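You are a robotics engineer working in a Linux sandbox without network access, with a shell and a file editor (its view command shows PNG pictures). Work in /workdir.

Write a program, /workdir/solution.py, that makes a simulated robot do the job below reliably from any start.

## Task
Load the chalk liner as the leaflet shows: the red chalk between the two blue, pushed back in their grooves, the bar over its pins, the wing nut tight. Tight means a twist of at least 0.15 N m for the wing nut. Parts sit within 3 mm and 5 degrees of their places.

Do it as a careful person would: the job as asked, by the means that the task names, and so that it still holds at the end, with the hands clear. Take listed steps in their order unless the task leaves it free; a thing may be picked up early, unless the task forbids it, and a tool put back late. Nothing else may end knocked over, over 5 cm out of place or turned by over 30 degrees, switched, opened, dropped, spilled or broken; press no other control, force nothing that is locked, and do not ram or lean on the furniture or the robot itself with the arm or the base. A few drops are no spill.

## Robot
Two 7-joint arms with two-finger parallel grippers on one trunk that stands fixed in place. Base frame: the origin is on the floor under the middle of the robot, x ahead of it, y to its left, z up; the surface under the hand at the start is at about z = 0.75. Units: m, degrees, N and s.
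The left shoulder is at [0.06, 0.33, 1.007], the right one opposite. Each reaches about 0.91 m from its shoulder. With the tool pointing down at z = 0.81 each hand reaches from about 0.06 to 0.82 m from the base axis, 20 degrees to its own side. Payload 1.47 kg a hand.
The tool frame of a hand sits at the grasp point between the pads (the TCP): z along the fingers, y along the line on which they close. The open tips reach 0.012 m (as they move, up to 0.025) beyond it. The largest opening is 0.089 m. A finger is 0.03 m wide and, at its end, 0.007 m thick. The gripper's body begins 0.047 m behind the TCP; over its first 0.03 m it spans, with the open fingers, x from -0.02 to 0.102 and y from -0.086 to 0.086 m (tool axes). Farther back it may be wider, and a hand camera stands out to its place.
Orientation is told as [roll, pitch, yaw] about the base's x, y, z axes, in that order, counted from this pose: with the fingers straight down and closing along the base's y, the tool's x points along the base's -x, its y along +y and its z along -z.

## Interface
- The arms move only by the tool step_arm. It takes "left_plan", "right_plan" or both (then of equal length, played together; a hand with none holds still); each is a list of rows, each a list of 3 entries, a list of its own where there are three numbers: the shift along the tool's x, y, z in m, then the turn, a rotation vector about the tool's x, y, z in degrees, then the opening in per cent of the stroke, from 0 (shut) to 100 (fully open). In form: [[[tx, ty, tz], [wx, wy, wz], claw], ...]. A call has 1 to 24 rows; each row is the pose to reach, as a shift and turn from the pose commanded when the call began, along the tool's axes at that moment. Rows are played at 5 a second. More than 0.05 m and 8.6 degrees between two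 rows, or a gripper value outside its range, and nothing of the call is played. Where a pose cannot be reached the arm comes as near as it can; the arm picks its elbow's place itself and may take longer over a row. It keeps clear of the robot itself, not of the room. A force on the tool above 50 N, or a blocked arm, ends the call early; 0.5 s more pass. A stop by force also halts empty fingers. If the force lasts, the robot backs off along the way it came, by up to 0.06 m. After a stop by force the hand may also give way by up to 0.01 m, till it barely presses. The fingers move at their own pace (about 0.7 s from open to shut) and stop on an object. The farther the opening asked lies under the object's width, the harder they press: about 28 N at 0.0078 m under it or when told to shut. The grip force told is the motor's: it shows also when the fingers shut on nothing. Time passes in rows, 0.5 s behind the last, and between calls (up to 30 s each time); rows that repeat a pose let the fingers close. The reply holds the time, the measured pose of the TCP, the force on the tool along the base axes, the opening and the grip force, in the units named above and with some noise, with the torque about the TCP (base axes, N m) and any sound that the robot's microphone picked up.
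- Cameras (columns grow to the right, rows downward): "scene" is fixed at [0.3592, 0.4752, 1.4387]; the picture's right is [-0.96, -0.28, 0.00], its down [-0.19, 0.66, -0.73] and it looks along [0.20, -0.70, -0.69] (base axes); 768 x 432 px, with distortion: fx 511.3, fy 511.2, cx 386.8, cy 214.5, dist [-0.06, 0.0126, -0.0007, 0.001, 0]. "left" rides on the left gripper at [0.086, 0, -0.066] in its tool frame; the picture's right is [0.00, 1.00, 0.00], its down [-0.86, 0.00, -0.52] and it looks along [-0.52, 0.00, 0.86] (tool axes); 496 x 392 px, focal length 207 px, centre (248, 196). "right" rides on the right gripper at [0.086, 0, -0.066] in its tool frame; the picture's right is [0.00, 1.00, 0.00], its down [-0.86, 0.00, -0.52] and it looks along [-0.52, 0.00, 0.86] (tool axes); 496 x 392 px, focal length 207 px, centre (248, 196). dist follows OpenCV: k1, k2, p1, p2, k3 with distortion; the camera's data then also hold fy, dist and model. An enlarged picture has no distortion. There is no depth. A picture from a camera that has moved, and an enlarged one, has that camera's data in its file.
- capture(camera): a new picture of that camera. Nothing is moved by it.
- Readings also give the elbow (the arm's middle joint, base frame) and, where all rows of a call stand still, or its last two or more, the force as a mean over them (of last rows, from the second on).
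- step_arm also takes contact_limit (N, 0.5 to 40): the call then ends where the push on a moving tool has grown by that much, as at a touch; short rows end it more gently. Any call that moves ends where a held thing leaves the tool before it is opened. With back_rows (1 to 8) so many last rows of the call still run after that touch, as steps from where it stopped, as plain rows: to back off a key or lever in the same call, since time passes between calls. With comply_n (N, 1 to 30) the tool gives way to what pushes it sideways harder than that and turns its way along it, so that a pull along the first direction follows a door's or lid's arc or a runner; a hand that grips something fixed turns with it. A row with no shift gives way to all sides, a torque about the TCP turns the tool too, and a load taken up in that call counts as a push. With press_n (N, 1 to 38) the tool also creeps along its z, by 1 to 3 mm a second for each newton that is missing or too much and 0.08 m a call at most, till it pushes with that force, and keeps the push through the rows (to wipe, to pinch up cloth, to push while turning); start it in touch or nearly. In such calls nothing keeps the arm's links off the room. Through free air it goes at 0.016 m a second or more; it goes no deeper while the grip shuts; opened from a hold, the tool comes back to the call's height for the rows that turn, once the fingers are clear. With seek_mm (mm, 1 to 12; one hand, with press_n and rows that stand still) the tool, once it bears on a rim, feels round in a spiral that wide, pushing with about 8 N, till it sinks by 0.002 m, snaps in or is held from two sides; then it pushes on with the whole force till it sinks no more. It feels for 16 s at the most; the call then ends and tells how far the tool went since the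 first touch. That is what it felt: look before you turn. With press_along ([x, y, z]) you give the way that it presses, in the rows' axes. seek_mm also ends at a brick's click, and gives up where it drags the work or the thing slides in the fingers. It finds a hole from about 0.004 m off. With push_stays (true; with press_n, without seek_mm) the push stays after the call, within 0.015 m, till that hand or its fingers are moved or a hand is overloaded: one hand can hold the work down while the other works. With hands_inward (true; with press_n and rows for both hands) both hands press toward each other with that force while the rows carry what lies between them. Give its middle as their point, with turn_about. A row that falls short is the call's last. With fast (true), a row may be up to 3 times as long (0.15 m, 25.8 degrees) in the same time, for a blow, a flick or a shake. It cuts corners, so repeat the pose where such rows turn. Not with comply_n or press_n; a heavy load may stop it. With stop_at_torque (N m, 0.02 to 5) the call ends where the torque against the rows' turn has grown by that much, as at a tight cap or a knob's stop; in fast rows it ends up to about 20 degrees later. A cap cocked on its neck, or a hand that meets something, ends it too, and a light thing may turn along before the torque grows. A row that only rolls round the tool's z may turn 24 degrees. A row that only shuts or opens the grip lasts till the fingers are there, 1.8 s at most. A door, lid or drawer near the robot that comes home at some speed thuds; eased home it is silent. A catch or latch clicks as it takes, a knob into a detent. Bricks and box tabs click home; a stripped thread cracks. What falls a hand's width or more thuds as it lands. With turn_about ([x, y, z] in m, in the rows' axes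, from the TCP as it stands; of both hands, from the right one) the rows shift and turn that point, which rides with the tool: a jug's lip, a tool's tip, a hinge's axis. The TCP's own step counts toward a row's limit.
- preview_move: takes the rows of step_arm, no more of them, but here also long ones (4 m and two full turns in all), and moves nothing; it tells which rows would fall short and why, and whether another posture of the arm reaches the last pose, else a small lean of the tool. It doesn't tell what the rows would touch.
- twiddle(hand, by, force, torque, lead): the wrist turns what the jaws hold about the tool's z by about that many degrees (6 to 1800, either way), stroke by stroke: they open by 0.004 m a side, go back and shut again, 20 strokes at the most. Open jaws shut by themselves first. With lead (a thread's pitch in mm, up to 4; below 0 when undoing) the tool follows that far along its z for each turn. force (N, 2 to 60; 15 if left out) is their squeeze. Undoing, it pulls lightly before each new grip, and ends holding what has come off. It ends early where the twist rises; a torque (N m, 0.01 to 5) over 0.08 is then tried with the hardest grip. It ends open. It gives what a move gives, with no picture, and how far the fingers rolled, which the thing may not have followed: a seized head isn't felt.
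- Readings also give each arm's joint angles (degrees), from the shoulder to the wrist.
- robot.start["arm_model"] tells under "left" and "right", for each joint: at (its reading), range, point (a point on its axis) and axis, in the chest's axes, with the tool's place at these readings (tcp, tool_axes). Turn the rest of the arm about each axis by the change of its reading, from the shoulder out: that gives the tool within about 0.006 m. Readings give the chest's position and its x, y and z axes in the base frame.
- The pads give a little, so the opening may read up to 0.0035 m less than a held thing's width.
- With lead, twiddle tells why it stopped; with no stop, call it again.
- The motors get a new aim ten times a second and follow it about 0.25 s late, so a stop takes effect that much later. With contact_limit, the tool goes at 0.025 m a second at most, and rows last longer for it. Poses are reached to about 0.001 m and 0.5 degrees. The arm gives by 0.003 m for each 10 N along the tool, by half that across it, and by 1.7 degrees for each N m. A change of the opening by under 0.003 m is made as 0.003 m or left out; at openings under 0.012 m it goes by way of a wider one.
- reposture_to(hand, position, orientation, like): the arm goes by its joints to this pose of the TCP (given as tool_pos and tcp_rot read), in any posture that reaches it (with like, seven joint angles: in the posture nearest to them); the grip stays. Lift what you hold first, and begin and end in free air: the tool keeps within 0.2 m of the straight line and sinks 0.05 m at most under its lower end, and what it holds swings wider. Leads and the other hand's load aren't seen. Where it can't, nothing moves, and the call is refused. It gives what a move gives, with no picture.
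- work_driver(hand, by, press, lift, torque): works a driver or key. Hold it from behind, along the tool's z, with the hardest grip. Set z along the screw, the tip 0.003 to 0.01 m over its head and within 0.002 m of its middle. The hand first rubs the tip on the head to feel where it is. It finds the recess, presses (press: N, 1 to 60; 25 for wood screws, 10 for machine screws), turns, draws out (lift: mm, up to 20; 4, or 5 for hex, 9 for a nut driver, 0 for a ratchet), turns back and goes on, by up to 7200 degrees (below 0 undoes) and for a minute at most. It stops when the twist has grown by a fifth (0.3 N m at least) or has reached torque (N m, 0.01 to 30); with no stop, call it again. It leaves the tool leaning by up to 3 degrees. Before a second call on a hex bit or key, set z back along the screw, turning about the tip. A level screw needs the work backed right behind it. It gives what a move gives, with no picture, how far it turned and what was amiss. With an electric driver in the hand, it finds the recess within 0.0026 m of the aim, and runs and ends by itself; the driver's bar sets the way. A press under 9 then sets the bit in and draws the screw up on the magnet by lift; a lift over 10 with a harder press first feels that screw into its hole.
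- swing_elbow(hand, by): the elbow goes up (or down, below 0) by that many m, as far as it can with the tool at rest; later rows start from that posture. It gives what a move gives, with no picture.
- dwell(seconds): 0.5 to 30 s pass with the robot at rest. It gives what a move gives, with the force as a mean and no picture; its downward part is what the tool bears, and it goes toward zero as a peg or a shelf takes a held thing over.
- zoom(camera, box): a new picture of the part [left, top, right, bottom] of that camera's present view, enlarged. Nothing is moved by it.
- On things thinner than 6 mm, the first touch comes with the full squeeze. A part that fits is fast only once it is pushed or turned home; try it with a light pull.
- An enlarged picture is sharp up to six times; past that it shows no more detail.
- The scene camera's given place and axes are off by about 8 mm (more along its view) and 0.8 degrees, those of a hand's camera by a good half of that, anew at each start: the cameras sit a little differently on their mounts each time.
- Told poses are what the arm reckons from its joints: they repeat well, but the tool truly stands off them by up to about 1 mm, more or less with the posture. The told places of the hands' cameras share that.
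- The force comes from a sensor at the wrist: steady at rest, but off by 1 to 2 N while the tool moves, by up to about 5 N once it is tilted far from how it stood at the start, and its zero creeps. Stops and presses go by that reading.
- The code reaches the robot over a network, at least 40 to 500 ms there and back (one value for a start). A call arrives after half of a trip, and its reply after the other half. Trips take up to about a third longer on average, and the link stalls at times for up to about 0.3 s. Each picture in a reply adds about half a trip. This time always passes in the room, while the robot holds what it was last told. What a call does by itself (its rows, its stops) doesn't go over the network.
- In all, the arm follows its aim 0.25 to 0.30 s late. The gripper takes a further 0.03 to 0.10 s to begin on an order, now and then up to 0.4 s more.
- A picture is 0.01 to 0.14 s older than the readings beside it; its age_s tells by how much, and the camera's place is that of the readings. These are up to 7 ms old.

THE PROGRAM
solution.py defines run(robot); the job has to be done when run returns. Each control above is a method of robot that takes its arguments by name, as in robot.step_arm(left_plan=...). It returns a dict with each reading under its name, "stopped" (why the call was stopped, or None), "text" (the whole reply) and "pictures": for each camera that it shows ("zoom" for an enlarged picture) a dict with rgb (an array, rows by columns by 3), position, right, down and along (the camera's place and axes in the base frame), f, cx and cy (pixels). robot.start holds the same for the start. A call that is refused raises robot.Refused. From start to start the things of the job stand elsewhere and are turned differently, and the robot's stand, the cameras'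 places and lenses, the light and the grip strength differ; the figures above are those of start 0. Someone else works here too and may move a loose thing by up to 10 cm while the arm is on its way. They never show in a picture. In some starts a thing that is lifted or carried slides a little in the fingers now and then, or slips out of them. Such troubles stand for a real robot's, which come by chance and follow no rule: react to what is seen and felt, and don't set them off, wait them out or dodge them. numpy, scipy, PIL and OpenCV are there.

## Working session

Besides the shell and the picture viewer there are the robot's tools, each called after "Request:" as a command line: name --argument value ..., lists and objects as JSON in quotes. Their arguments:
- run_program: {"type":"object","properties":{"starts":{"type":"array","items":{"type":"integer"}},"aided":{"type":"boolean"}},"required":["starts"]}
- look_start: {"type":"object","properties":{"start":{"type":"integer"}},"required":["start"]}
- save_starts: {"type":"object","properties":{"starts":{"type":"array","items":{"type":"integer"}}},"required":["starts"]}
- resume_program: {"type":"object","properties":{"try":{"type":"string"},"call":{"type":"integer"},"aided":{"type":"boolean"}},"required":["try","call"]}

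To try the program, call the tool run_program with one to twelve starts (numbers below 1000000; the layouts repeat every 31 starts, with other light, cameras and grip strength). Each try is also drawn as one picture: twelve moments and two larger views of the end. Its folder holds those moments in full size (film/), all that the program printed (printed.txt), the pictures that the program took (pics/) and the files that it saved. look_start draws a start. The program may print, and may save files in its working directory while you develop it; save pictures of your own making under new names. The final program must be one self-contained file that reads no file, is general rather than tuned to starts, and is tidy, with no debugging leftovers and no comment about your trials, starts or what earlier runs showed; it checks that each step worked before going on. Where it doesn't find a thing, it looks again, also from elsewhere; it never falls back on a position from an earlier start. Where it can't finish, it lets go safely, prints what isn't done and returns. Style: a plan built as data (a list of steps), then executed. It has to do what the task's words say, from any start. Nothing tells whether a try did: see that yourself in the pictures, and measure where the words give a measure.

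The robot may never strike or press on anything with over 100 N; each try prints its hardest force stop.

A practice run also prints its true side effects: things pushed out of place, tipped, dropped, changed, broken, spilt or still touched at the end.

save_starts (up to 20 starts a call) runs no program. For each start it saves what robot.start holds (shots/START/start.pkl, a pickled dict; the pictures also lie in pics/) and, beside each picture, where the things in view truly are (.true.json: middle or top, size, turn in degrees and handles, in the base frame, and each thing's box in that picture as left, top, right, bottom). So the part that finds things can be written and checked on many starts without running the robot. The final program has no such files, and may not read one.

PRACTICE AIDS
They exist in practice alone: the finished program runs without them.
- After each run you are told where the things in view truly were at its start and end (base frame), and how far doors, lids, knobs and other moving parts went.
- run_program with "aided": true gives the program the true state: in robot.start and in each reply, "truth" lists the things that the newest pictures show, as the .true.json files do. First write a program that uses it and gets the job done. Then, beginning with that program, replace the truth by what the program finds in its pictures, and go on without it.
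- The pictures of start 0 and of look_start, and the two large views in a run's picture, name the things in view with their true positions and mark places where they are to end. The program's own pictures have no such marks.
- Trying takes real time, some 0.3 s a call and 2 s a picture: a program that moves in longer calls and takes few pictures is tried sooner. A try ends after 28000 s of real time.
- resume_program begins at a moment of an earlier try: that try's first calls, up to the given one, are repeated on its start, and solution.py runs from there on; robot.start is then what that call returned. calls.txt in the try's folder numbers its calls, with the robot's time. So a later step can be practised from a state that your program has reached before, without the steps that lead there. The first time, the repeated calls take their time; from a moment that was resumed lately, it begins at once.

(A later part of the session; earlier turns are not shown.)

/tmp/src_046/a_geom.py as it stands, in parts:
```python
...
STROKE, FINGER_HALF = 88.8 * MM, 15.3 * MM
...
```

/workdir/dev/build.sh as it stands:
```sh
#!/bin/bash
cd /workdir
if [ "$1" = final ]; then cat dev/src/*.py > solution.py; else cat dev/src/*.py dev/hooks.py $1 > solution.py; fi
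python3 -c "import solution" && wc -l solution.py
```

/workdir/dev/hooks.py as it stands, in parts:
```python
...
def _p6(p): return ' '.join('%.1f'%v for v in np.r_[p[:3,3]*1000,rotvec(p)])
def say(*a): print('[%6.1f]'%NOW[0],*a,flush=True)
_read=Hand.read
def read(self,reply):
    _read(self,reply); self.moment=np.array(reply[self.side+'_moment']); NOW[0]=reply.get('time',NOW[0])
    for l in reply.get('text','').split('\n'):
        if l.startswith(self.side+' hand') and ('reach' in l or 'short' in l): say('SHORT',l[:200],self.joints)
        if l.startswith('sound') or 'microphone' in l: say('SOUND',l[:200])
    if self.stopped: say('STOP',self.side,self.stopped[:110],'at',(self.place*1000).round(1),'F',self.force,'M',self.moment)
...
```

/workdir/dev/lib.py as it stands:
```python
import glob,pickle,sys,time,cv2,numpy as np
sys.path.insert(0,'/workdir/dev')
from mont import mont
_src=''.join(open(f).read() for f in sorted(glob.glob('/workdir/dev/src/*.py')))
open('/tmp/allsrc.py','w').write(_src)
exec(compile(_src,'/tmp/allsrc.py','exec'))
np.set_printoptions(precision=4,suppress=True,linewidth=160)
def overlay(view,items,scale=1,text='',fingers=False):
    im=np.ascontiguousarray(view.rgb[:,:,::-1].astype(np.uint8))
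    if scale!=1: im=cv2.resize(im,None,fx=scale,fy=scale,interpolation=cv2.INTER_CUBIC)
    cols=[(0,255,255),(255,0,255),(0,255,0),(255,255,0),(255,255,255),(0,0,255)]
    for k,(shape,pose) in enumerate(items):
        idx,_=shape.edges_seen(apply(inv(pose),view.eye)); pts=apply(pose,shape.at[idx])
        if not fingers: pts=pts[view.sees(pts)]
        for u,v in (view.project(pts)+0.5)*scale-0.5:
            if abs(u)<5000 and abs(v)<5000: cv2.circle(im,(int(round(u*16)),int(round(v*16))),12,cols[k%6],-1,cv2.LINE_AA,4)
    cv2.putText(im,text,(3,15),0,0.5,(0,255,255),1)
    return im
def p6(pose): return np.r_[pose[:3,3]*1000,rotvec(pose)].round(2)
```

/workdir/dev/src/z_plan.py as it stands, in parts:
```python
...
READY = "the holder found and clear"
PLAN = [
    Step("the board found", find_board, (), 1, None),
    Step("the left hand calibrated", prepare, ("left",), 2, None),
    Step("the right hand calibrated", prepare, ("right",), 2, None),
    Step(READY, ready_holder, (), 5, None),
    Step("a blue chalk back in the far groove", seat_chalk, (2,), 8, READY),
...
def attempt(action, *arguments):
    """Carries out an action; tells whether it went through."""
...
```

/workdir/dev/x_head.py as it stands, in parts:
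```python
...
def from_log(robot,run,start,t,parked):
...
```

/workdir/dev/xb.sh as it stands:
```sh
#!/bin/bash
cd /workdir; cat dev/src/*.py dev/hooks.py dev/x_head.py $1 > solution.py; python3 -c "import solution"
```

```bash
cd /workdir; grep -v on_holder runs/035_start19/printed.txt | awk -F'[][]' '$2>100 && $2<200' | cut -c1-200 | head -30; awk '$2>110 && $2<150' runs/035_start19/calls.txt | head -3; sed -n '60,95p' runs/035_start19/calls.txt | cut -c1-100
```

```text
[ 100.4]   see blue chalk #10 True score 0.79 n 125 moved [ 0.1 -0.1  0. ] at 670.8 -235.8 775.5 0.1 -0.1 89.8
[ 103.5]   see blue chalk #11 True score 0.79 n 121 moved [ 0.2 -0.1  0.1] at 671.0 -235.9 775.6 0.3 -0.3 89.7
[ 106.6]   held #12 45.7 0.3 18.4 -0.7 178.7 0.0 score ['0.82', '0.82'] w 9.5 [ -8.  44.  27.  86. -22.  56. 116.]
[ 115.2] == make_safe ()
[ 123.9] STOP right stopped in row 5 (right hand): the force on the tool changed by as much as was asked; the commanded pose now l at [465.  -10.8 794.7] F [0.  0.  0.7] M [-0.02  0.03  0.  ]
[ 126.6] == ready_holder ()
[ 130.4]   confirm holder #14 False best 0.34 625.0 -26.2 764.0 -0.3 0.3 -0.2
[ 144.3]   confirm holder #18 False best 0.39 534.9 5.0 763.1 1.0 -0.3 -40.6
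[ 159.9]   confirm holder #20 False best 0.38 538.3 5.8 763.3 0.1 -0.8 -40.0
[ 163.0]   confirm holder #21 False best 0.37 538.5 6.1 763.3 0.1 -0.7 -40.0
[ 169.8]   confirm holder #23 False best 0.38 537.7 4.4 763.3 0.1 -0.8 -42.5
[ 172.8]   confirm holder #24 False best 0.38 537.7 4.5 763.3 0.1 -0.8 -42.5
[ 184.5]   reposture left [-21.7, -9.5, -1.7, 120.5, -0.1, 69.2, -113.6] -> [-112.0, 48.5, 112.3, 117.4, -44.0, 87.0, -77.4]
[ 199.0]   confirm holder #29 False best 0.39 536.4 5.1 763.5 -0.2 -1.3 -45.2
56 111.3 s step_arm
57 114.3 s step_arm
58 115.2 s step_arm
60 117.5 s step_arm
61 120.9 s step_arm
62 122.0 s step_arm
63 123.9 s step_arm
64 125.0 s step_arm
65 126.6 s step_arm
66 128.1 s step_arm
67 130.4 s step_arm
68 130.6 s zoom
69 134.8 s step_arm
70 135.0 s capture
71 137.8 s step_arm
72 138.0 s capture
73 141.3 s step_arm
74 141.6 s capture
75 144.3 s step_arm
76 144.5 s zoom
77 146.8 s step_arm
78 147.9 s step_arm
79 151.2 s step_arm
80 155.8 s step_arm
81 156.0 s capture
82 159.9 s step_arm
83 160.1 s zoom
84 163.0 s step_arm
85 163.2 s zoom
86 165.8 s step_arm
87 166.0 s capture
88 169.8 s step_arm
89 170.0 s zoom
90 172.8 s step_arm
91 173.0 s zoom
92 175.8 s step_arm
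93 176.0 s capture
94 181.4 s step_arm
95 184.5 s reposture_to
```

```bash
cd /workdir; cat >> dev/x_head.py <<'EOF'
def go_on(cell,first=READY,last=None):
    names=[s.name for s in PLAN]; setbacks,number=Counter(),names.index(first)
    while number<len(PLAN):
        step=PLAN[number]
        if attempt(step.action,cell,*step.arguments):
            print('done:',step.name); number+=1
            if step.name==last: return
            continue
        setbacks[step.name]+=1; attempt(make_safe,cell)
        if setbacks[step.name]>step.setbacks: print('NOT DONE',names[number:]); return
        number=names.index(step.resume or step.name)
EOF
cat > dev/x10.py <<'EOF'
def _run(robot):
    cell=from_log(robot,'035_start19',19,126.6,['left']); cell.right.asked=STROKE
    go_on(cell,READY,"a blue chalk back in the far groove")
EOF
dev/xb.sh dev/x10.py
```

```text
(no output)
```

Request:
resume_program --try "035_start19" --call 65 --aided true

```text
start 19: the program ran to its end; ended at 238 s after 80 calls; force stops 0; side effects: none; picture: runs/048_start19/film.png
truly, at the start (base frame, m): blue chalk middle [0.626, -0.235, 0.775], turned -90.0 degrees; red chalk middle [0.581, -0.235, 0.775], turned -90.0 degrees; blue chalk middle [0.671, -0.235, 0.775], turned -90.0 degrees; clamp bar middle [0.62, 0.17, 0.774], turned 180.0 degrees; wing nut middle [0.715, 0.17, 0.771], turned -90.0 degrees; liner holder middle [0.625, -0.008, 0.781], turned 180.0 degrees; liner parts board middle [0.645, -0.03, 0.764], turned -90.0 degrees; stationery drawer middle [0.414, 0.05, 0.637], slid to 0.0 (shut 0.0, open 0.27); index card middle [0.71, 0.37, 0.751], turned -87.0 degrees
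truly, at the end (base frame, m): blue chalk middle [0.626, -0.235, 0.775], turned -90.0 degrees; red chalk middle [0.581, -0.235, 0.775], turned -90.0 degrees; blue chalk middle [0.662, -0.086, 0.778], turned 91.0 degrees; clamp bar middle [0.62, 0.17, 0.774], turned 180.0 degrees; wing nut middle [0.715, 0.17, 0.771], turned -90.0 degrees; liner holder middle [0.626, -0.006, 0.781], turned -179.0 degrees; liner parts board middle [0.645, -0.03, 0.764], turned -90.0 degrees; liner leaflet middle [0.878, -0.08, 0.883], turned -92.0 degrees; index card middle [0.71, 0.37, 0.751], turned -87.0 degrees; white-clipped folder middle [0.795, -0.495, 0.763], turned -98.0 degrees; white-clipped folder cover middle [0.789, -0.508, 0.766], turned to -0.0 degrees (shut 0.0, open 182.0); rubber stamp middle [0.81, 0.38, 0.789], turned -85.0 degrees; document envelope middle [1.044, -0.234, 0.935], turned -88.0 degrees
truly, parts that move: stationery drawer slides from 0 (shut) to 270 (open) mm: 0 at the start, 0 to 0 on the way, 0 at the end; manila folder cover turns from 0 (shut) to 182 (open) degrees: -0 at the start, -0 to -0 on the way, -0 at the end; white-clipped folder cover turns from 0 (shut) to 182 (open) degrees: -0 at the start, -0 to -0 on the way, -0 at the end; navy folder cover turns from 0 (shut) to 182 (open) degrees: -0 at the start, -0 to -0 on the way, -0 at the end; cleaning drawer slides from 0 (shut) to 270 (open) mm: 0 at the start, 0 to 0 on the way, 0 at the end
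older #7 True best 0.79 538.4 1.9 763.2 2.9 -8.0 -39.7
[ 171.4] pick holder left cost 0.00 w 23.5 tool [559.6  32.6 794.3] z [ 0.09 -0.07 -0.99] x [-0.64 -0.77  0.  ] held 37.1 0.0 31.3 -124.5 124.5 -5.8 [-25.  44.  69.  99. -44.  69. -44.]
[ 174.5]   see holder #8 True score 0.78 n 752 moved [-0.3  0.4  0.4] at 538.1 2.3 763.6 2.8 -8.2 -39.7
[ 178.7]   see holder #9 True score 0.72 n 654 moved [ 0.1 -0.1  0.2] at 538.2 2.2 763.8 2.7 -8.3 -39.7
[ 188.5] STOP left stopped in row 4 (left hand): the force on the tool changed by as much as was asked; the commanded pose now li at [626.2  14.2 791.4] F [-0.4  0.1 -0.2] M [ 0.04 -0.04 -0.01]
[ 193.9]   confirm holder #10 True best 0.78 627.0 -26.0 764.0 -0.4 -0.0 0.3
done: the holder found and clear
[ 193.9] == seat_chalk (2,)
[ 196.9]   confirm blue chalk #11 True best 0.76 455.6 34.6 755.7 0.4 0.3 -96.5
[ 196.9] pick blue chalk right cost 0.40 w 10.0 tool [452.5   6.8 777.1] z [ 0.  0. -1.] x [0.11 0.99 0.  ] held 28.0 0.0 21.4 -0.0 -179.5 -0.0 [-109.   54.  113.  116.  -48.   91.  -74.]
[ 208.5]   see blue chalk #12 True score 0.81 n 136 moved [-0.8  1.2 -0.1] at 454.9 35.7 755.6 0.0 0.0 -97.0
[ 211.6]   see blue chalk #13 True score 0.76 n 129 moved [ 1.2 -0.4  0.1] at 456.0 35.4 755.7 -0.2 -0.2 -97.1
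[ 215.2]   held #14 28.8 0.1 19.8 0.1 -178.4 0.0 score ['0.68', '0.71'] w 10.0 [-14.  43.  61. 114. -48.  53. -10.]
[ 222.3]   see holder #15 score 0.73 n 586 moved [-0.4  1.  -0.4] at 626.6 -25.0 763.6 -0.3 -0.1 -0.4
[ 222.3]   held #15 28.3 0.1 21.7 -0.2 -179.4 -0.0 score ['0.74', '0.72'] w 10.0 [-16.  57.  55.  78. -49.  71. -46.]
[ 225.2]   see holder #16 score 0.69 n 583 moved [-0.1 -0.   0.2] at 626.5 -25.1 763.8 -0.5 0.0 -0.4
[ 225.2]   held #16 28.3 0.1 21.9 -0.1 -179.4 -0.0 score ['0.74', '0.74'] w 10.0 [-17.  57.  55.  80. -49.  68. -45.]
[ 229.4]   lower ended 0.5 above
[ 229.4]   see holder #17 score 0.70 n 589 moved [ 0.2 -0.   0.1] at 626.7 -25.1 763.9 -0.4 -0.1 -0.4
[ 229.4]   held #17 28.3 0.0 21.9 -0.4 -179.6 -0.0 score ['0.72', '0.73'] w 10.0 [-16.  58.  54.  80. -50.  68. -45.]
[ 229.4]   on_holder blue chalk [ 0.02 -4.6   0.89] 0.4
[ 235.3]   on_holder blue chalk [ 0.16  1.37 -0.5 ] 0.4
[ 237.6]   see holder #18 score 0.70 n 618 moved [ 0.6  0.4 -0.3] at 627.4 -24.7 763.6 -0.4 -0.0 0.4
[ 237.6]   see blue chalk #18 True score 0.66 n 138 moved [ 0.1 -2.   0. ] at 663.0 -86.9 778.6 -0.1 -0.1 -89.3
[ 237.6]   on_holder blue chalk [ 0.2  -0.6  -0.48] 0.4
done: a blue chalk back in the far groove
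```

```bash
cd /workdir; python3 - <<'EOF'
p='dev/hooks.py'; s=open(p).read()
s=s.replace("def say(*a): print('[%6.1f]'%NOW[0],*a,flush=True)","""import builtins
def say(*a):
    with open('trace.txt','a') as f: builtins.print('[%6.1f]'%NOW[0],*a,file=f)
def print(*a):
    say(*a)
    if not str(a[0]).startswith('done'): builtins.print('[%.0f]'%NOW[0],*a)""")
open(p,'w').write(s)
EOF
dev/build.sh
```

```text
2037 solution.py
```

Request:
run_program --starts '[23,24,25,26,29,30,50]'

```text
start 23: the program ran to its end; ended at 597 s after 422 calls; force stops 0; side effects: none; picture: runs/049_start23/film.png
truly, at the start (base frame, m): blue chalk middle [0.676, -0.235, 0.775], turned -90.0 degrees; red chalk middle [0.631, -0.235, 0.775], turned -90.0 degrees; blue chalk middle [0.721, -0.235, 0.775], turned -90.0 degrees; clamp bar middle [0.67, 0.17, 0.774], turned 180.0 degrees; wing nut middle [0.765, 0.17, 0.771], turned -90.0 degrees
truly, at the end (base frame, m): blue chalk middle [0.648, -0.085, 0.778], turned 94.0 degrees; red chalk middle [0.683, -0.082, 0.778], turned 94.0 degrees; blue chalk middle [0.718, -0.08, 0.778], turned 94.0 degrees; clamp bar middle [0.681, -0.043, 0.787], turned -176.0 degrees; wing nut middle [0.68, -0.033, 0.8], turned -60.0 degrees; index card middle [0.76, 0.37, 0.751], turned -87.0 degrees; cleaning drawer middle [0.463, -0.75, 0.637], slid to 0.0 (shut 0.0, open 0.27)
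truly, parts that move: cleaning drawer slides from 0 (shut) to 270 (open) mm: 0 at the start, 0 to 0 on the way, 0 at the end; stationery drawer slides from 0 (shut) to 270 (open) mm: 0 at the start, 0 to 0 on the way, 0 at the end; white-clipped folder cover turns from 0 (shut) to 182 (open) degrees: -0 at the start, -0 to -0 on the way, -0 at the end; manila folder cover turns from 0 (shut) to 182 (open) degrees: -0 at the start, -0 to -0 on the way, -0 at the end; navy folder cover turns from 0 (shut) to 182 (open) degrees: -0 at the start, -0 to -0 on the way, -0 at the end

start 24: the program ran to its end; ended at 624 s after 442 calls; force stops 0; side effects: none; picture: runs/049_start24/film.png
truly, at the start (base frame, m): blue chalk middle [0.676, -0.285, 0.775], turned -90.0 degrees; red chalk middle [0.631, -0.285, 0.775], turned -90.0 degrees; blue chalk middle [0.721, -0.285, 0.775], turned -90.0 degrees; clamp bar middle [0.67, 0.12, 0.774], turned 180.0 degrees; wing nut middle [0.765, 0.12, 0.771], turned -90.0 degrees; liner holder middle [0.675, -0.058, 0.781], turned 180.0 degrees; liner parts board middle [0.695, -0.08, 0.764], turned -90.0 degrees
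truly, at the end (base frame, m): blue chalk middle [0.648, -0.136, 0.778], turned 87.0 degrees; red chalk middle [0.683, -0.138, 0.778], turned 87.0 degrees; blue chalk middle [0.717, -0.14, 0.778], turned 87.0 degrees; clamp bar middle [0.685, -0.098, 0.787], turned 177.0 degrees; wing nut middle [0.685, -0.089, 0.8], turned 109.0 degrees; index card middle [0.76, 0.32, 0.751], turned -87.0 degrees
truly, parts that move: stationery drawer slides from 0 (shut) to 270 (open) mm: 0 at the start, 0 to 0 on the way, 0 at the end; white-clipped folder cover turns from 0 (shut) to 182 (open) degrees: -0 at the start, -0 to -0 on the way, -0 at the end; manila folder cover turns from 0 (shut) to 182 (open) degrees: -0 at the start, -0 to -0 on the way, -0 at the end; navy folder cover turns from 0 (shut) to 182 (open) degrees: -0 at the start, -0 to -0 on the way, -0 at the end
[239]   setback: the bar does not come up

start 25: the program ran to its end; ended at 603 s after 481 calls; force stops 0; side effects: none; picture: runs/049_start25/film.png
truly, at the start (base frame, m): blue chalk middle [0.576, -0.135, 0.775], turned -90.0 degrees; red chalk middle [0.531, -0.135, 0.775], turned -90.0 degrees; blue chalk middle [0.621, -0.135, 0.775], turned -90.0 degrees; clamp bar middle [0.57, 0.27, 0.774], turned -180.0 degrees; wing nut middle [0.665, 0.27, 0.771], turned -90.0 degrees; liner holder middle [0.575, 0.092, 0.781], turned -180.0 degrees; liner parts board middle [0.595, 0.07, 0.764], turned -90.0 degrees
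truly, at the end (base frame, m): blue chalk middle [0.542, 0.002, 0.778], turned 89.0 degrees; red chalk middle [0.577, 0.0, 0.778], turned 89.0 degrees; blue chalk middle [0.612, 0.0, 0.778], turned 89.0 degrees; clamp bar middle [0.578, 0.04, 0.787], turned 179.0 degrees; wing nut middle [0.578, 0.05, 0.8], turned 48.0 degrees; index card middle [0.66, 0.47, 0.751], turned -87.0 degrees; navy folder cover middle [0.727, -0.448, 0.754], turned to -0.0 degrees (shut 0.0, open 182.0); manila folder cover middle [0.726, -0.42, 0.759], turned to -0.0 degrees (shut 0.0, open 182.0); rubber stamp middle [0.76, 0.48, 0.789], turned -85.0 degrees; white-clipped folder cover middle [0.739, -0.407, 0.766], turned to -0.0 degrees (shut 0.0, open 182.0); navy folder middle [0.732, -0.435, 0.752], turned -97.0 degrees; white-clipped folder middle [0.746, -0.395, 0.763], turned -98.0 degrees
truly, parts that move: navy folder cover turns from 0 (shut) to 182 (open) degrees: -0 at the start, -0 to -0 on the way, -0 at the end; manila folder cover turns from 0 (shut) to 182 (open) degrees: -0 at the start, -0 to -0 on the way, -0 at the end; white-clipped folder cover turns from 0 (shut) to 182 (open) degrees: -0 at the start, -0 to -0 on the way, -0 at the end; stationery drawer slides from 0 (shut) to 270 (open) mm: 0 at the start, 0 to 0 on the way, 0 at the end
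[272]   setback: the nut has not stayed on the stud

start 26: the program ran to its end; ended at 610 s after 466 calls; force stops 0; side effects: none; picture: runs/049_start26/film.png
truly, at the start (base frame, m): blue chalk middle [0.676, -0.235, 0.775], turned -90.0 degrees; red chalk middle [0.631, -0.235, 0.775], turned -90.0 degrees; blue chalk middle [0.721, -0.235, 0.775], turned -90.0 degrees; clamp bar middle [0.67, 0.17, 0.774], turned 180.0 degrees; wing nut middle [0.765, 0.17, 0.771], turned -90.0 degrees
truly, at the end (base frame, m): blue chalk middle [0.656, -0.095, 0.778], turned 96.0 degrees; red chalk middle [0.691, -0.091, 0.778], turned 96.0 degrees; blue chalk middle [0.725, -0.087, 0.778], turned 97.0 degrees; clamp bar middle [0.686, -0.051, 0.787], turned -174.0 degrees; wing nut middle [0.685, -0.042, 0.8], turned 123.0 degrees; index card middle [0.76, 0.37, 0.751], turned -87.0 degrees
truly, parts that move: cleaning drawer slides from 0 (shut) to 270 (open) mm: 0 at the start, 0 to 0 on the way, 0 at the end; stationery drawer slides from 0 (shut) to 270 (open) mm: 0 at the start, 0 to 0 on the way, 0 at the end; white-clipped folder cover turns from 0 (shut) to 182 (open) degrees: -0 at the start, -0 to -0 on the way, -0 at the end; manila folder cover turns from 0 (shut) to 182 (open) degrees: -0 at the start, -0 to -0 on the way, -0 at the end; navy folder cover turns from 0 (shut) to 182 (open) degrees: -0 at the start, -0 to -0 on the way, -0 at the end
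[289]   setback: the wing nut is no longer where it was
[340]   setback: the wing nut sits oddly in the fingers

start 29: the program ran to its end; ended at 544 s after 405 calls; force stops 0; side effects: none; picture: runs/049_start29/film.png
truly, at the start (base frame, m): blue chalk middle [0.626, -0.285, 0.775], turned -90.0 degrees; red chalk middle [0.581, -0.285, 0.775], turned -90.0 degrees; blue chalk middle [0.671, -0.285, 0.775], turned -90.0 degrees; clamp bar middle [0.62, 0.12, 0.774], turned 180.0 degrees; wing nut middle [0.715, 0.12, 0.771], turned -90.0 degrees; liner holder middle [0.625, -0.058, 0.781], turned 180.0 degrees; liner parts board middle [0.645, -0.08, 0.764], turned -90.0 degrees; index card middle [0.71, 0.32, 0.751], turned -87.0 degrees
truly, at the end (base frame, m): blue chalk middle [0.602, -0.146, 0.778], turned 98.0 degrees; red chalk middle [0.636, -0.141, 0.778], turned 97.0 degrees; blue chalk middle [0.671, -0.137, 0.778], turned 97.0 degrees; clamp bar middle [0.631, -0.102, 0.787], turned -172.0 degrees; wing nut middle [0.63, -0.093, 0.8], turned 42.0 degrees; index card middle [0.71, 0.32, 0.751], turned -87.0 degrees; manila folder cover middle [0.776, -0.571, 0.759], turned to -0.0 degrees (shut 0.0, open 182.0); manila folder middle [0.779, -0.558, 0.757], turned -97.0 degrees; white-clipped folder cover middle [0.789, -0.558, 0.766], turned to -0.0 degrees (shut 0.0, open 182.0); navy folder cover middle [0.777, -0.598, 0.754], turned to -0.0 degrees (shut 0.0, open 182.0); navy folder middle [0.782, -0.585, 0.752], turned -97.0 degrees; white-clipped folder middle [0.795, -0.545, 0.763], turned -98.0 degrees
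truly, parts that move: manila folder cover turns from 0 (shut) to 182 (open) degrees: -0 at the start, -0 to -0 on the way, -0 at the end; white-clipped folder cover turns from 0 (shut) to 182 (open) degrees: -0 at the start, -0 to -0 on the way, -0 at the end; navy folder cover turns from 0 (shut) to 182 (open) degrees: -0 at the start, -0 to -0 on the way, -0 at the end; stationery drawer slides from 0 (shut) to 270 (open) mm: 0 at the start, 0 to 0 on the way, 0 at the end

start 30: the program ran to its end; ended at 635 s after 451 calls; force stops 0; side effects: none; picture: runs/049_start30/film.png
truly, at the start (base frame, m): blue chalk middle [0.626, -0.135, 0.775], turned -90.0 degrees; red chalk middle [0.581, -0.135, 0.775], turned -90.0 degrees; blue chalk middle [0.671, -0.135, 0.775], turned -90.0 degrees; clamp bar middle [0.62, 0.27, 0.774], turned 180.0 degrees; wing nut middle [0.715, 0.27, 0.771], turned -90.0 degrees; liner holder middle [0.625, 0.092, 0.781], turned 180.0 degrees; liner parts board middle [0.645, 0.07, 0.764], turned -90.0 degrees
truly, at the end (base frame, m): blue chalk middle [0.672, 0.025, 0.778], turned 92.0 degrees; red chalk middle [0.637, 0.023, 0.778], turned -88.0 degrees; blue chalk middle [0.602, 0.023, 0.778], turned 92.0 degrees; clamp bar middle [0.635, 0.064, 0.787], turned -178.0 degrees; wing nut middle [0.635, 0.074, 0.8], turned 47.0 degrees; index card middle [0.71, 0.47, 0.751], turned -87.0 degrees; navy folder cover middle [0.777, -0.448, 0.754], turned to -0.0 degrees (shut 0.0, open 182.0); manila folder cover middle [0.776, -0.421, 0.759], turned to -0.0 degrees (shut 0.0, open 182.0); white-clipped folder cover middle [0.789, -0.408, 0.766], turned to -0.0 degrees (shut 0.0, open 182.0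); navy folder middle [0.782, -0.435, 0.752], turned -97.0 degrees; rubber stamp middle [0.81, 0.48, 0.789], turned -85.0 degrees; white-clipped folder middle [0.795, -0.395, 0.763], turned -98.0 degrees
truly, parts that move: navy folder cover turns from 0 (shut) to 182 (open) degrees: -0 at the start, -0 to -0 on the way, -0 at the end; manila folder cover turns from 0 (shut) to 182 (open) degrees: -0 at the start, -0 to -0 on the way, -0 at the end; white-clipped folder cover turns from 0 (shut) to 182 (open) degrees: -0 at the start, -0 to -0 on the way, -0 at the end; stationery drawer slides from 0 (shut) to 270 (open) mm: 0 at the start, 0 to 0 on the way, 0 at the end

start 50: the program ran to its end; ended at 587 s after 459 calls; force stops 0; side effects: none; picture: runs/049_start50/film.png
truly, at the start (base frame, m): blue chalk middle [0.626, -0.235, 0.775], turned -90.0 degrees; red chalk middle [0.581, -0.235, 0.775], turned -90.0 degrees; blue chalk middle [0.671, -0.235, 0.775], turned -90.0 degrees; clamp bar middle [0.62, 0.17, 0.774], turned 180.0 degrees; wing nut middle [0.715, 0.17, 0.771], turned -90.0 degrees
truly, at the end (base frame, m): blue chalk middle [0.669, -0.08, 0.778], turned 91.0 degrees; red chalk middle [0.634, -0.081, 0.778], turned -89.0 degrees; blue chalk middle [0.6, -0.082, 0.778], turned 91.0 degrees; clamp bar middle [0.633, -0.041, 0.787], turned -180.0 degrees; wing nut middle [0.634, -0.032, 0.8], turned 30.0 degrees; manila folder cover middle [0.776, -0.521, 0.759], turned to -0.0 degrees (shut 0.0, open 182.0); white-clipped folder cover middle [0.789, -0.508, 0.766], turned to -0.0 degrees (shut 0.0, open 182.0); navy folder cover middle [0.777, -0.548, 0.754], turned to -0.0 degrees (shut 0.0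, open 182.0); navy folder middle [0.782, -0.535, 0.752], turned -97.0 degrees; white-clipped folder middle [0.795, -0.495, 0.763], turned -98.0 degrees; cleaning drawer middle [0.413, -0.75, 0.637], slid to 0.0 (shut 0.0, open 0.27)
truly, parts that move: manila folder cover turns from 0 (shut) to 182 (open) degrees: -0 at the start, -0 to -0 on the way, -0 at the end; white-clipped folder cover turns from 0 (shut) to 182 (open) degrees: -0 at the start, -0 to -0 on the way, -0 at the end; navy folder cover turns from 0 (shut) to 182 (open) degrees: -0 at the start, -0 to -0 on the way, -0 at the end; cleaning drawer slides from 0 (shut) to 270 (open) mm: 0 at the start, 0 to 0 on the way, 0 at the end; stationery drawer slides from 0 (shut) to 270 (open) mm: 0 at the start, 0 to 0 on the way, 0 at the end
[145]   setback: the right hand was stopped: stopped in row 7 (right hand): the held thing left the tool; the commanded pose is now the measured one
[289]   setback: the wing nut sits oddly in the fingers
```

```bash
cd /workdir; for s in 24 25; do echo "--- $s"; grep -v on_holder runs/049_start$s/trace.txt | grep -B9 -A12 setback | cut -c1-220; done
```

```text
--- 24
[ 221.0]   see holder #32 score 0.73 n 650 moved [-0.2  0.4 -0.3] at 676.7 -74.5 763.3 -0.1 -0.3 -0.5
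[ 221.0]   see blue chalk #32 True score 0.74 n 128 moved [ 0.  -0.7  0. ] at 640.8 -136.4 778.3 -0.2 -0.2 -90.7
[ 221.0] done: a blue chalk back in the near groove
[ 221.0] == seat_bar ()
[ 224.3]   confirm bar #33 True best 0.79 670.8 119.7 774.3 -0.1 0.1 -0.5
[ 224.3] pick bar right cost 1.40 w 45.0 tool [666.4 119.7 794.8] z [ 0.21 -0.   -0.98] x [-0.98  0.01 -0.21] held 0.0 0.0 21.0 -0.0 -167.9 0.0 [ 17.  64.  49.  47. -44.  83.  11.]
[ 231.8]   see bar #34 True score 0.85 n 234 moved [-0.2  0.7 -0.2] at 670.6 120.3 774.1 -0.1 -0.2 -0.4
[ 235.7]   see bar #35 True score 0.83 n 234 moved [ 0.2 -0.   0. ] at 670.9 120.3 774.1 -0.4 -0.2 -0.4
[ 239.1] STOP right stopped in row 4 (right hand): the held thing left the tool; the commanded pose is now the measured one at [666.1 120.1 809.7] F [ 0.4 -0.4  0.7] M [0.05 0.06 0.  ]
[ 239.1]   setback: the bar does not come up
[ 239.1] == make_safe ()
[ 245.0]   confirm bar #36 True best 0.79 670.3 119.1 774.2 -0.1 0.1 -2.0
[ 245.0] == ready_holder ()
[ 247.8]   confirm holder #37 True best 0.80 675.6 -74.7 763.2 -0.1 -0.0 -0.5
[ 247.8] done: the holder found and clear
[ 247.8] == seat_chalk (2,)
[ 250.1]   see holder #38 score 0.80 n 633 moved [0.5 0.  0.2] at 676.1 -74.7 763.3 -0.1 0.0 -0.5
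[ 250.1]   see blue chalk #38 True score 0.84 n 127 moved [-0.1  0.   0.2] at 710.5 -137.5 778.4 -0.1 -0.1 -90.7
[ 250.1] done: a blue chalk back in the far groove
[ 250.1] == seat_chalk (1,)
[ 252.2]   see holder #39 score 0.80 n 661 moved [0.1 0.2 0. ] at 676.2 -74.5 763.4 -0.1 0.1 -0.5
[ 252.2]   see red chalk #39 True score 0.88 n 114 moved [-0.1 -0.2 -0.1] at 675.7 -136.6 778.4 -0.1 -0.1 -90.6
--- 25
[ 262.9]   held #49 0.2 0.3 36.6 -0.2 -179.9 -0.9 score ['0.70', '0.58'] w 2.9 [ -5.  35.  40.  98. -26.  57. 124.]
[ 265.0]   see holder #50 score 0.71 n 263 moved [-0.2 -0.4  0. ] at 575.5 74.2 763.1 -0.0 0.0 -0.3
[ 265.0]   held #50 0.2 0.3 36.7 0.4 -179.9 -1.2 score ['0.71', '0.50'] w 2.9 [ -6.  35.  40.  99. -27.  55. 124.]
[ 267.0]   see holder #51 score 0.67 n 312 moved [ 0.1  0.  -0.1] at 575.6 74.2 763.1 -0.1 0.1 -0.2
[ 267.0]   held #51 0.2 0.2 36.7 0.3 -179.9 -1.6 score ['0.67', '0.52'] w 2.9 [ -6.  35.  40.  99. -26.  55. 124.]
[ 268.9]   see holder #52 score 0.69 n 300 moved [0.  0.2 0. ] at 575.6 74.5 763.1 -0.0 0.1 -0.2
[ 268.9]   held #52 0.2 0.2 36.7 0.4 -179.9 -1.8 score ['0.69', '0.56'] w 2.9 [ -5.  35.  39. 100. -27.  54. 125.]
[ 272.0]   see holder #53 score 0.70 n 225 moved [ 0.  -0.2  0. ] at 575.6 74.2 763.1 -0.0 0.2 -0.2
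[ 272.0]   on_stud #54 False score 0.43 n 187 -1.4 -0.7 9.8 1.0 -0.8 -104.2 h 10.96 holder 575.6 74.2 763.1 -0.0 0.2 -0.2
[ 272.0]   setback: the nut has not stayed on the stud
[ 272.0] == make_safe ()
[ 273.9] == ready_holder ()
[ 275.3]   confirm holder #55 True best 0.78 575.6 74.2 763.0 -0.0 -0.1 -0.3
[ 277.4]   see holder #56 score 0.75 n 369 moved [0.2 0.7 0.2] at 575.8 74.9 763.1 0.1 0.0 -0.4
[ 277.4]   on_stud #57 False score 0.38 n 213 -1.1 -1.4 11.2 1.6 -1.7 -104.4 h 10.96 holder 575.8 74.9 763.1 0.1 0.0 -0.4
[ 278.6]   confirm wing nut #58 True best 0.60 574.7 60.4 802.0 11.1 -0.9 -99.5
[ 287.1]   see holder #59 score 0.74 n 322 moved [ 0.1 -0.2  0. ] at 575.9 74.7 763.2 0.1 0.0 -0.4
[ 287.1]   on_stud #60 False score 0.37 n 214 -1.1 -1.5 11.1 1.2 -2.0 -104.6 h 10.87 holder 575.9 74.7 763.2 0.1 0.0 -0.4
[ 287.1] pick wing nut left cost 0.00 w 2.8 tool [570.5  59.4 836.4] z [ 0.12 -0.02 -0.99] x [0.18 0.98 0.  ] held 1.6 -0.0 34.6 0.0 -173.0 0.0 [  0.  33.  41.  90. -23.  66. 126.]
[ 289.2]   see wing nut #61 True score 0.64 n 188 moved [-0.1  0.7 -0.6] at 574.7 61.0 801.5 11.8 -0.3 -99.0
[ 292.7]   see wing nut #62 True score 0.68 n 194 moved [-0.1  0.4 -0.5] at 574.6 61.4 800.9 11.1 -0.3 -99.4
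[ 295.7]   held #63 2.4 0.1 36.3 -0.5 -173.0 -0.4 score ['0.52'] w 3.2 [ -5.  29.  38. 106. -28.  46. 128.]
```

```bash
cd /workdir; for s in 26 50; do echo "--- $s"; grep -v on_holder runs/049_start$s/trace.txt | grep -B5 -A8 "sits oddly" | cut -c1-220; done; grep -c push_back runs/049_*/trace.txt; grep -h "spin 180.*press_n.: 28" runs/049_*/trace.txt | grep -c .; for s in 23 24 25 26 29 30 50; do grep -c "torque grew" runs/049_start$s/trace.txt; done
```

```text
--- 26
[ 335.9]   see holder #66 score 0.63 n 297 moved [-0.4 -0.3  0. ] at 675.8 -26.0 764.1 -0.4 -0.3 -0.6
[ 335.9]   held #66 0.6 0.2 34.2 -0.5 -180.0 -0.9 score ['0.63', '0.49'] w 2.9 [  -5.   71.   71.   58.  -64.   85. -111.]
[ 338.0]   see holder #67 score 0.66 n 319 moved [ 0.3 -0.2  0. ] at 676.1 -26.2 764.1 -0.4 -0.4 -0.6
[ 338.0]   held #67 0.6 0.2 33.7 -0.0 -180.0 -0.9 score ['0.66', '0.38'] w 2.9 [  -7.   71.   71.   61.  -64.   83. -110.]
[ 339.8]   see holder #68 score 0.68 n 324 moved [-0.  0.  0.] at 676.0 -26.1 764.2 -0.5 -0.4 -0.6
[ 339.8]   setback: the wing nut sits oddly in the fingers
[ 339.8] == make_safe ()
[ 341.7] STOP right stopped in row 5 (right hand): the force on the tool changed by as much as was asked; the commanded pose now l at [675.6 -38.7 832.7] F [ 0.5 -0.1  0.4] M [ 0.06  0.09 -0.01]
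[ 344.1] == ready_holder ()
[ 346.4]   confirm holder #69 True best 0.73 676.1 -26.4 764.1 -0.3 0.1 -0.4
[ 347.7]   see holder #70 score 0.70 n 373 moved [0.5 0.1 0. ] at 676.7 -26.3 764.1 -0.4 -0.1 -0.5
[ 347.7]   on_stud #71 True score 0.70 n 204 -0.3 0.7 8.3 -0.1 0.1 -20.7 h 7.02 holder 676.7 -26.3 764.1 -0.4 -0.1 -0.5
[ 349.2]   see holder #72 score 0.68 n 351 moved [0.1 0.4 0. ] at 676.8 -26.0 764.1 -0.4 -0.1 -0.5
[ 349.2]   see bar #72 True score 0.81 n 179 moved [ 0.1 -0.1 -0.2] at 676.3 -48.8 788.3 0.1 0.0 -0.4
--- 50
[ 277.0]   see wing nut #55 True score 0.69 n 189 moved [ 0.   0.2 -0. ] at 715.6 170.4 762.4 0.1 0.3 90.0
[ 279.7]   held #56 -0.8 0.1 34.5 1.2 -179.7 0.8 score ['0.57'] w 2.8 [-17.  66.  60.  65. -55.  76. -54.]
[ 285.8]   see holder #57 score 0.66 n 313 moved [-0.4 -0.3  0.2] at 625.9 -24.5 763.7 -0.5 0.0 -0.5
[ 285.8]   held #57 -0.8 0.1 33.9 1.0 -179.7 0.6 score ['0.66', '0.44'] w 2.8 [ 11.  55.  40.  64. -33.  71. 118.]
[ 288.8]   see holder #58 score 0.67 n 305 moved [-0.1 -0.2  0. ] at 625.8 -24.7 763.7 -0.4 0.0 -0.5
[ 288.8]   setback: the wing nut sits oddly in the fingers
[ 288.8] == make_safe ()
[ 290.9] STOP left stopped in row 5 (left hand): the force on the tool changed by as much as was asked; the commanded pose now li at [626.5 -35.2 831.9] F [ 0.1 -0.8  1.1] M [ 0.19 -0.06  0.  ]
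[ 293.4] == ready_holder ()
[ 294.6]   confirm holder #59 True best 0.74 626.9 -23.9 763.5 -0.3 0.1 -1.2
[ 296.5]   see holder #60 score 0.72 n 393 moved [-0.2  0.1 -0. ] at 626.7 -23.8 763.4 -0.3 0.2 -1.2
[ 296.5]   on_stud #61 True score 0.65 n 214 0.3 1.0 9.6 0.2 0.4 -109.0 h 7.88 holder 626.7 -23.8 763.4 -0.3 0.2 -1.2
[ 298.9]   see holder #62 score 0.67 n 355 moved [0.3 0.7 0.2] at 627.1 -23.1 763.6 -0.4 0.0 -1.2
[ 298.9]   see bar #62 True score 0.77 n 174 moved [ 0.3 -0.1 -0. ] at 627.2 -45.9 787.9 0.2 0.2 -1.3
runs/049_start23/trace.txt:0
runs/049_start24/trace.txt:0
runs/049_start25/trace.txt:0
runs/049_start26/trace.txt:0
runs/049_start29/trace.txt:1
runs/049_start30/trace.txt:2
runs/049_start50/trace.txt:2
28
2
2
2
2
2
2
2
```

```bash
cd /workdir; cat dev/show.py; for s in 29 30 50; do echo "--- $s"; grep -E "==|push_back|on_holder .* chalk" runs/049_start$s/trace.txt | grep -B2 -A1 push_back | cut -c1-160; done; grep -v on_holder runs/049_start25/trace.txt | awk -F'[][]' '$2>295 && $2<400' | cut -c1-180 | head -40
```

```text
# show.py RUN cols scale n n n ... : logged pictures with the best fit of each shape drawn in
import sys; sys.path.insert(0,'/workdir/dev')
from lib import *
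SH=dict(HOLDER=HOLDER,CHALK=CHALK,BAR=BAR,NUT=NUT,MAT=MAT,STUD=None)
def load(run): return pickle.load(open(f'/workdir/runs/{run}/log.pkl','rb'))
def getview(e):
    pic=dict(e['pic']); pic['rgb']=cv2.imdecode(pic['jpg'],1); return View(pic,e['mount'],e['w'])
if __name__=='__main__':
    L=load(sys.argv[1]); ims=[]
    for a in sys.argv[4:]:
        raw=a.endswith('r'); n=int(a.rstrip('r')); e=L[n]; best={}
        for f in e['fits']:
            key=f[0] if f[0]!='CHALK' else ('CHALK',tuple((f[1][:2,3]*50).round()))
            if key not in best or f[4]>best[key][4]: best[key]=f
        items=[] if raw else [(SH[f[0]],f[3]) for f in best.values()]
        ims.append(overlay(getview(e),items,float(sys.argv[3]),f"#{n} t{e['t']:.0f} {e['side']} "+' '.join('%s %.2f'%(f[0][:3],f[4]) for f in best.values())))
    mont(ims,int(sys.argv[2]),'/workdir/pics/a.png')
--- 29
[ 162.1]   on_holder red chalk [ 0.34  0.06 -0.36] 0.3
[ 165.0]   on_holder red chalk [-0.04 -2.04 -0.22] 0.5
[ 165.0] push_back red chalk 0.0020400091956984806
[ 174.7]   on_holder red chalk [ 0. -0.  0.] 0.0
--- 30
[ 319.9]   on_holder blue chalk [-0.08 -0.98 -0.19] 0.3
[ 322.2]   on_holder blue chalk [-0.13 -1.33 -0.77] 0.8
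[ 322.2] push_back blue chalk 0.0013286815495782145
[ 340.6]   on_holder blue chalk [-0.  0. -0.] 0.0
--
[ 377.5]   on_holder blue chalk [-0.04 -0.5  -0.03] 0.1
[ 379.4]   on_holder blue chalk [ 0.12 -1.83 -1.28] 1.1
[ 379.4] push_back blue chalk 0.0018290696292741354
[ 398.1]   on_holder blue chalk [ 0.  0. -0.] 0.0
--- 50
[ 300.1]   on_holder red chalk [-0.12 -0.5  -0.2 ] 0.4
[ 301.5]   on_holder red chalk [-0.35 -3.75 -0.53] 0.7
[ 301.5] push_back red chalk 0.0037475600040978163
[ 323.5]   on_holder red chalk [-0.  0. -0.] 0.0
--
[ 326.0]   on_holder blue chalk [-0.02 -0.73 -0.09] 0.4
[ 327.7]   on_holder blue chalk [-0.15 -1.72 -0.4 ] 0.3
[ 327.7] push_back blue chalk 0.0017242105219094916
[ 336.5]   on_holder blue chalk [-0.  0.  0.] 0.0
[ 295.7]   held #63 2.4 0.1 36.3 -0.5 -173.0 -0.4 score ['0.52'] w 3.2 [ -5.  29.  38. 106. -28.  46. 128.]
[ 295.7] put_down 415.3 135.0 750.3 0.0 0.0 0.0 tool z [ 0.12  0.   -0.99] x [-0.99  0.01 -0.12] wrist_at 136
[ 304.8]   held #64 2.4 0.1 36.3 -0.5 -173.0 -1.2 score ['0.54'] w 3.2 [ -58.   47.   89.  142.  -69.   55. -102.]
[ 308.0] STOP left stopped in row 6 (left hand): the force on the tool changed by as much as was asked; the commanded pose now li at [413.7 133.8 787.8] F [0.5 0.1 1. ] M [-0.01  0
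[ 313.8]   see holder #65 score 0.78 n 480 moved [-0.3  0.5  0.1] at 575.6 75.2 763.2 -0.1 -0.1 -0.5
[ 313.8]   see bar #65 True score 0.79 n 244 moved [-0.   0.   0.1] at 575.8 52.6 787.3 -0.0 0.1 -0.5
[ 313.8] done: the holder found and clear
[ 313.8] == seat_chalk (2,)
[ 315.4]   see holder #66 score 0.78 n 426 moved [ 0.2 -0.2  0. ] at 575.8 75.0 763.2 -0.0 -0.2 -0.5
[ 315.4]   see blue chalk #66 True score 0.83 n 72 moved [ 0.2  0.1 -0.3] at 610.3 11.9 778.2 0.0 0.0 -89.5
[ 315.4] done: a blue chalk back in the far groove
[ 315.4] == seat_chalk (1,)
[ 316.9]   see holder #67 score 0.77 n 388 moved [-0.   0.3 -0.1] at 575.8 75.3 763.2 0.2 -0.2 -0.4
[ 316.9]   see red chalk #67 True score 0.82 n 83 moved [ 0.2 -0.1  0.2] at 575.1 12.5 778.1 0.0 0.0 -90.5
[ 316.9] done: the red chalk back in the middle groove
[ 316.9] == seat_chalk (0,)
[ 318.5]   see holder #68 score 0.76 n 387 moved [-0.4 -0.4  0. ] at 575.4 74.9 763.2 0.2 -0.0 -0.3
[ 318.5]   see blue chalk #68 True score 0.82 n 72 moved [ 0.1 -0.   0.5] at 540.2 12.7 778.2 0.0 0.0 -90.6
[ 318.5] done: a blue chalk back in the near groove
[ 318.5] == seat_bar ()
[ 319.6]   see holder #69 score 0.77 n 390 moved [ 0.1  0.2 -0. ] at 575.4 75.1 763.1 0.2 -0.0 -0.3
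[ 319.6]   see bar #69 True score 0.88 n 243 moved [-0.  -0.1 -0. ] at 575.7 52.3 787.1 -0.0 0.0 -0.5
[ 319.6] done: the bar over its pins
[ 319.6] == check_chalks ()
[ 320.8]   see holder #70 score 0.78 n 390 moved [-0.2 -0.   0.1] at 575.3 75.1 763.2 0.1 -0.0 -0.3
[ 320.8]   see blue chalk #70 True score 0.82 n 72 moved [-0.  -0.  -0.1] at 540.1 12.8 778.2 0.0 0.0 -90.7
[ 321.9]   see holder #71 score 0.78 n 389 moved [ 0.1  0.1 -0. ] at 575.4 75.2 763.2 0.1 0.0 -0.3
[ 321.9]   see red chalk #71 True score 0.79 n 83 moved [-0.1 -0.  -0. ] at 574.8 12.3 778.1 0.0 0.0 -90.5
[ 323.1]   see holder #72 score 0.77 n 387 moved [ 0.  -0.1 -0. ] at 575.4 75.1 763.2 0.2 0.0 -0.3
[ 323.1]   see blue chalk #72 True score 0.76 n 83 moved [ 0.  -0.1  0.4] at 610.3 12.0 778.1 0.0 0.0 -90.0
[ 323.1] done: the chalks still right back
[ 323.1] == start_nut ()
[ 325.2]   confirm wing nut #73 True best 0.58 416.7 133.3 750.3 -0.2 0.1 -0.6
[ 325.2] pick wing nut left cost 0.00 w 2.8 tool [416.7 133.4 785. ] z [-0. -0. -1.] x [-1.    0.01  0.  ] held 0.0 0.0 34.7 0.0 -179.9 0.0 [-84.  27. 110. 145. -34.  50.  -8.]
[ 333.5]   see wing nut #74 True score 0.72 n 206 moved [0.2 0.4 0.1] at 416.9 133.7 750.4 -0.0 0.2 -0.4
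[ 336.2]   see wing nut #75 True score 0.70 n 183 moved [-0.3  0.   0. ] at 416.7 133.7 750.5 -0.0 -0.1 -0.3
[ 338.9]   held #76 -0.3 0.4 35.0 -1.0 -179.9 -0.4 score ['0.67'] w 2.9 [ -54.   49.   85.  136.  -62.   59. -108.]
[ 348.0]   see holder #77 score 0.70 n 292 moved [ 0.2 -0.6 -0. ] at 575.5 74.4 763.1 -0.0 0.1 -0.3
[ 348.0]   held #77 -0.3 0.4 34.7 -0.2 -179.9 -0.6 score ['0.70', '0.56'] w 2.9 [ -1.  33.  33.  98. -21.  55. 120.]
[ 351.0]   see holder #78 score 0.68 n 310 moved [0.1 0.1 0. ] at 575.6 74.5 763.2 -0.1 0.1 -0.2
```

```bash
cd /workdir; python3 dev/show.py 049_start25 2 1.3 52 54 57 58; cp pics/a.png pics/b.png; python3 dev/show.py 049_start50 3 1.3 56 57 58 58r 61
```

```text
(no output)
```

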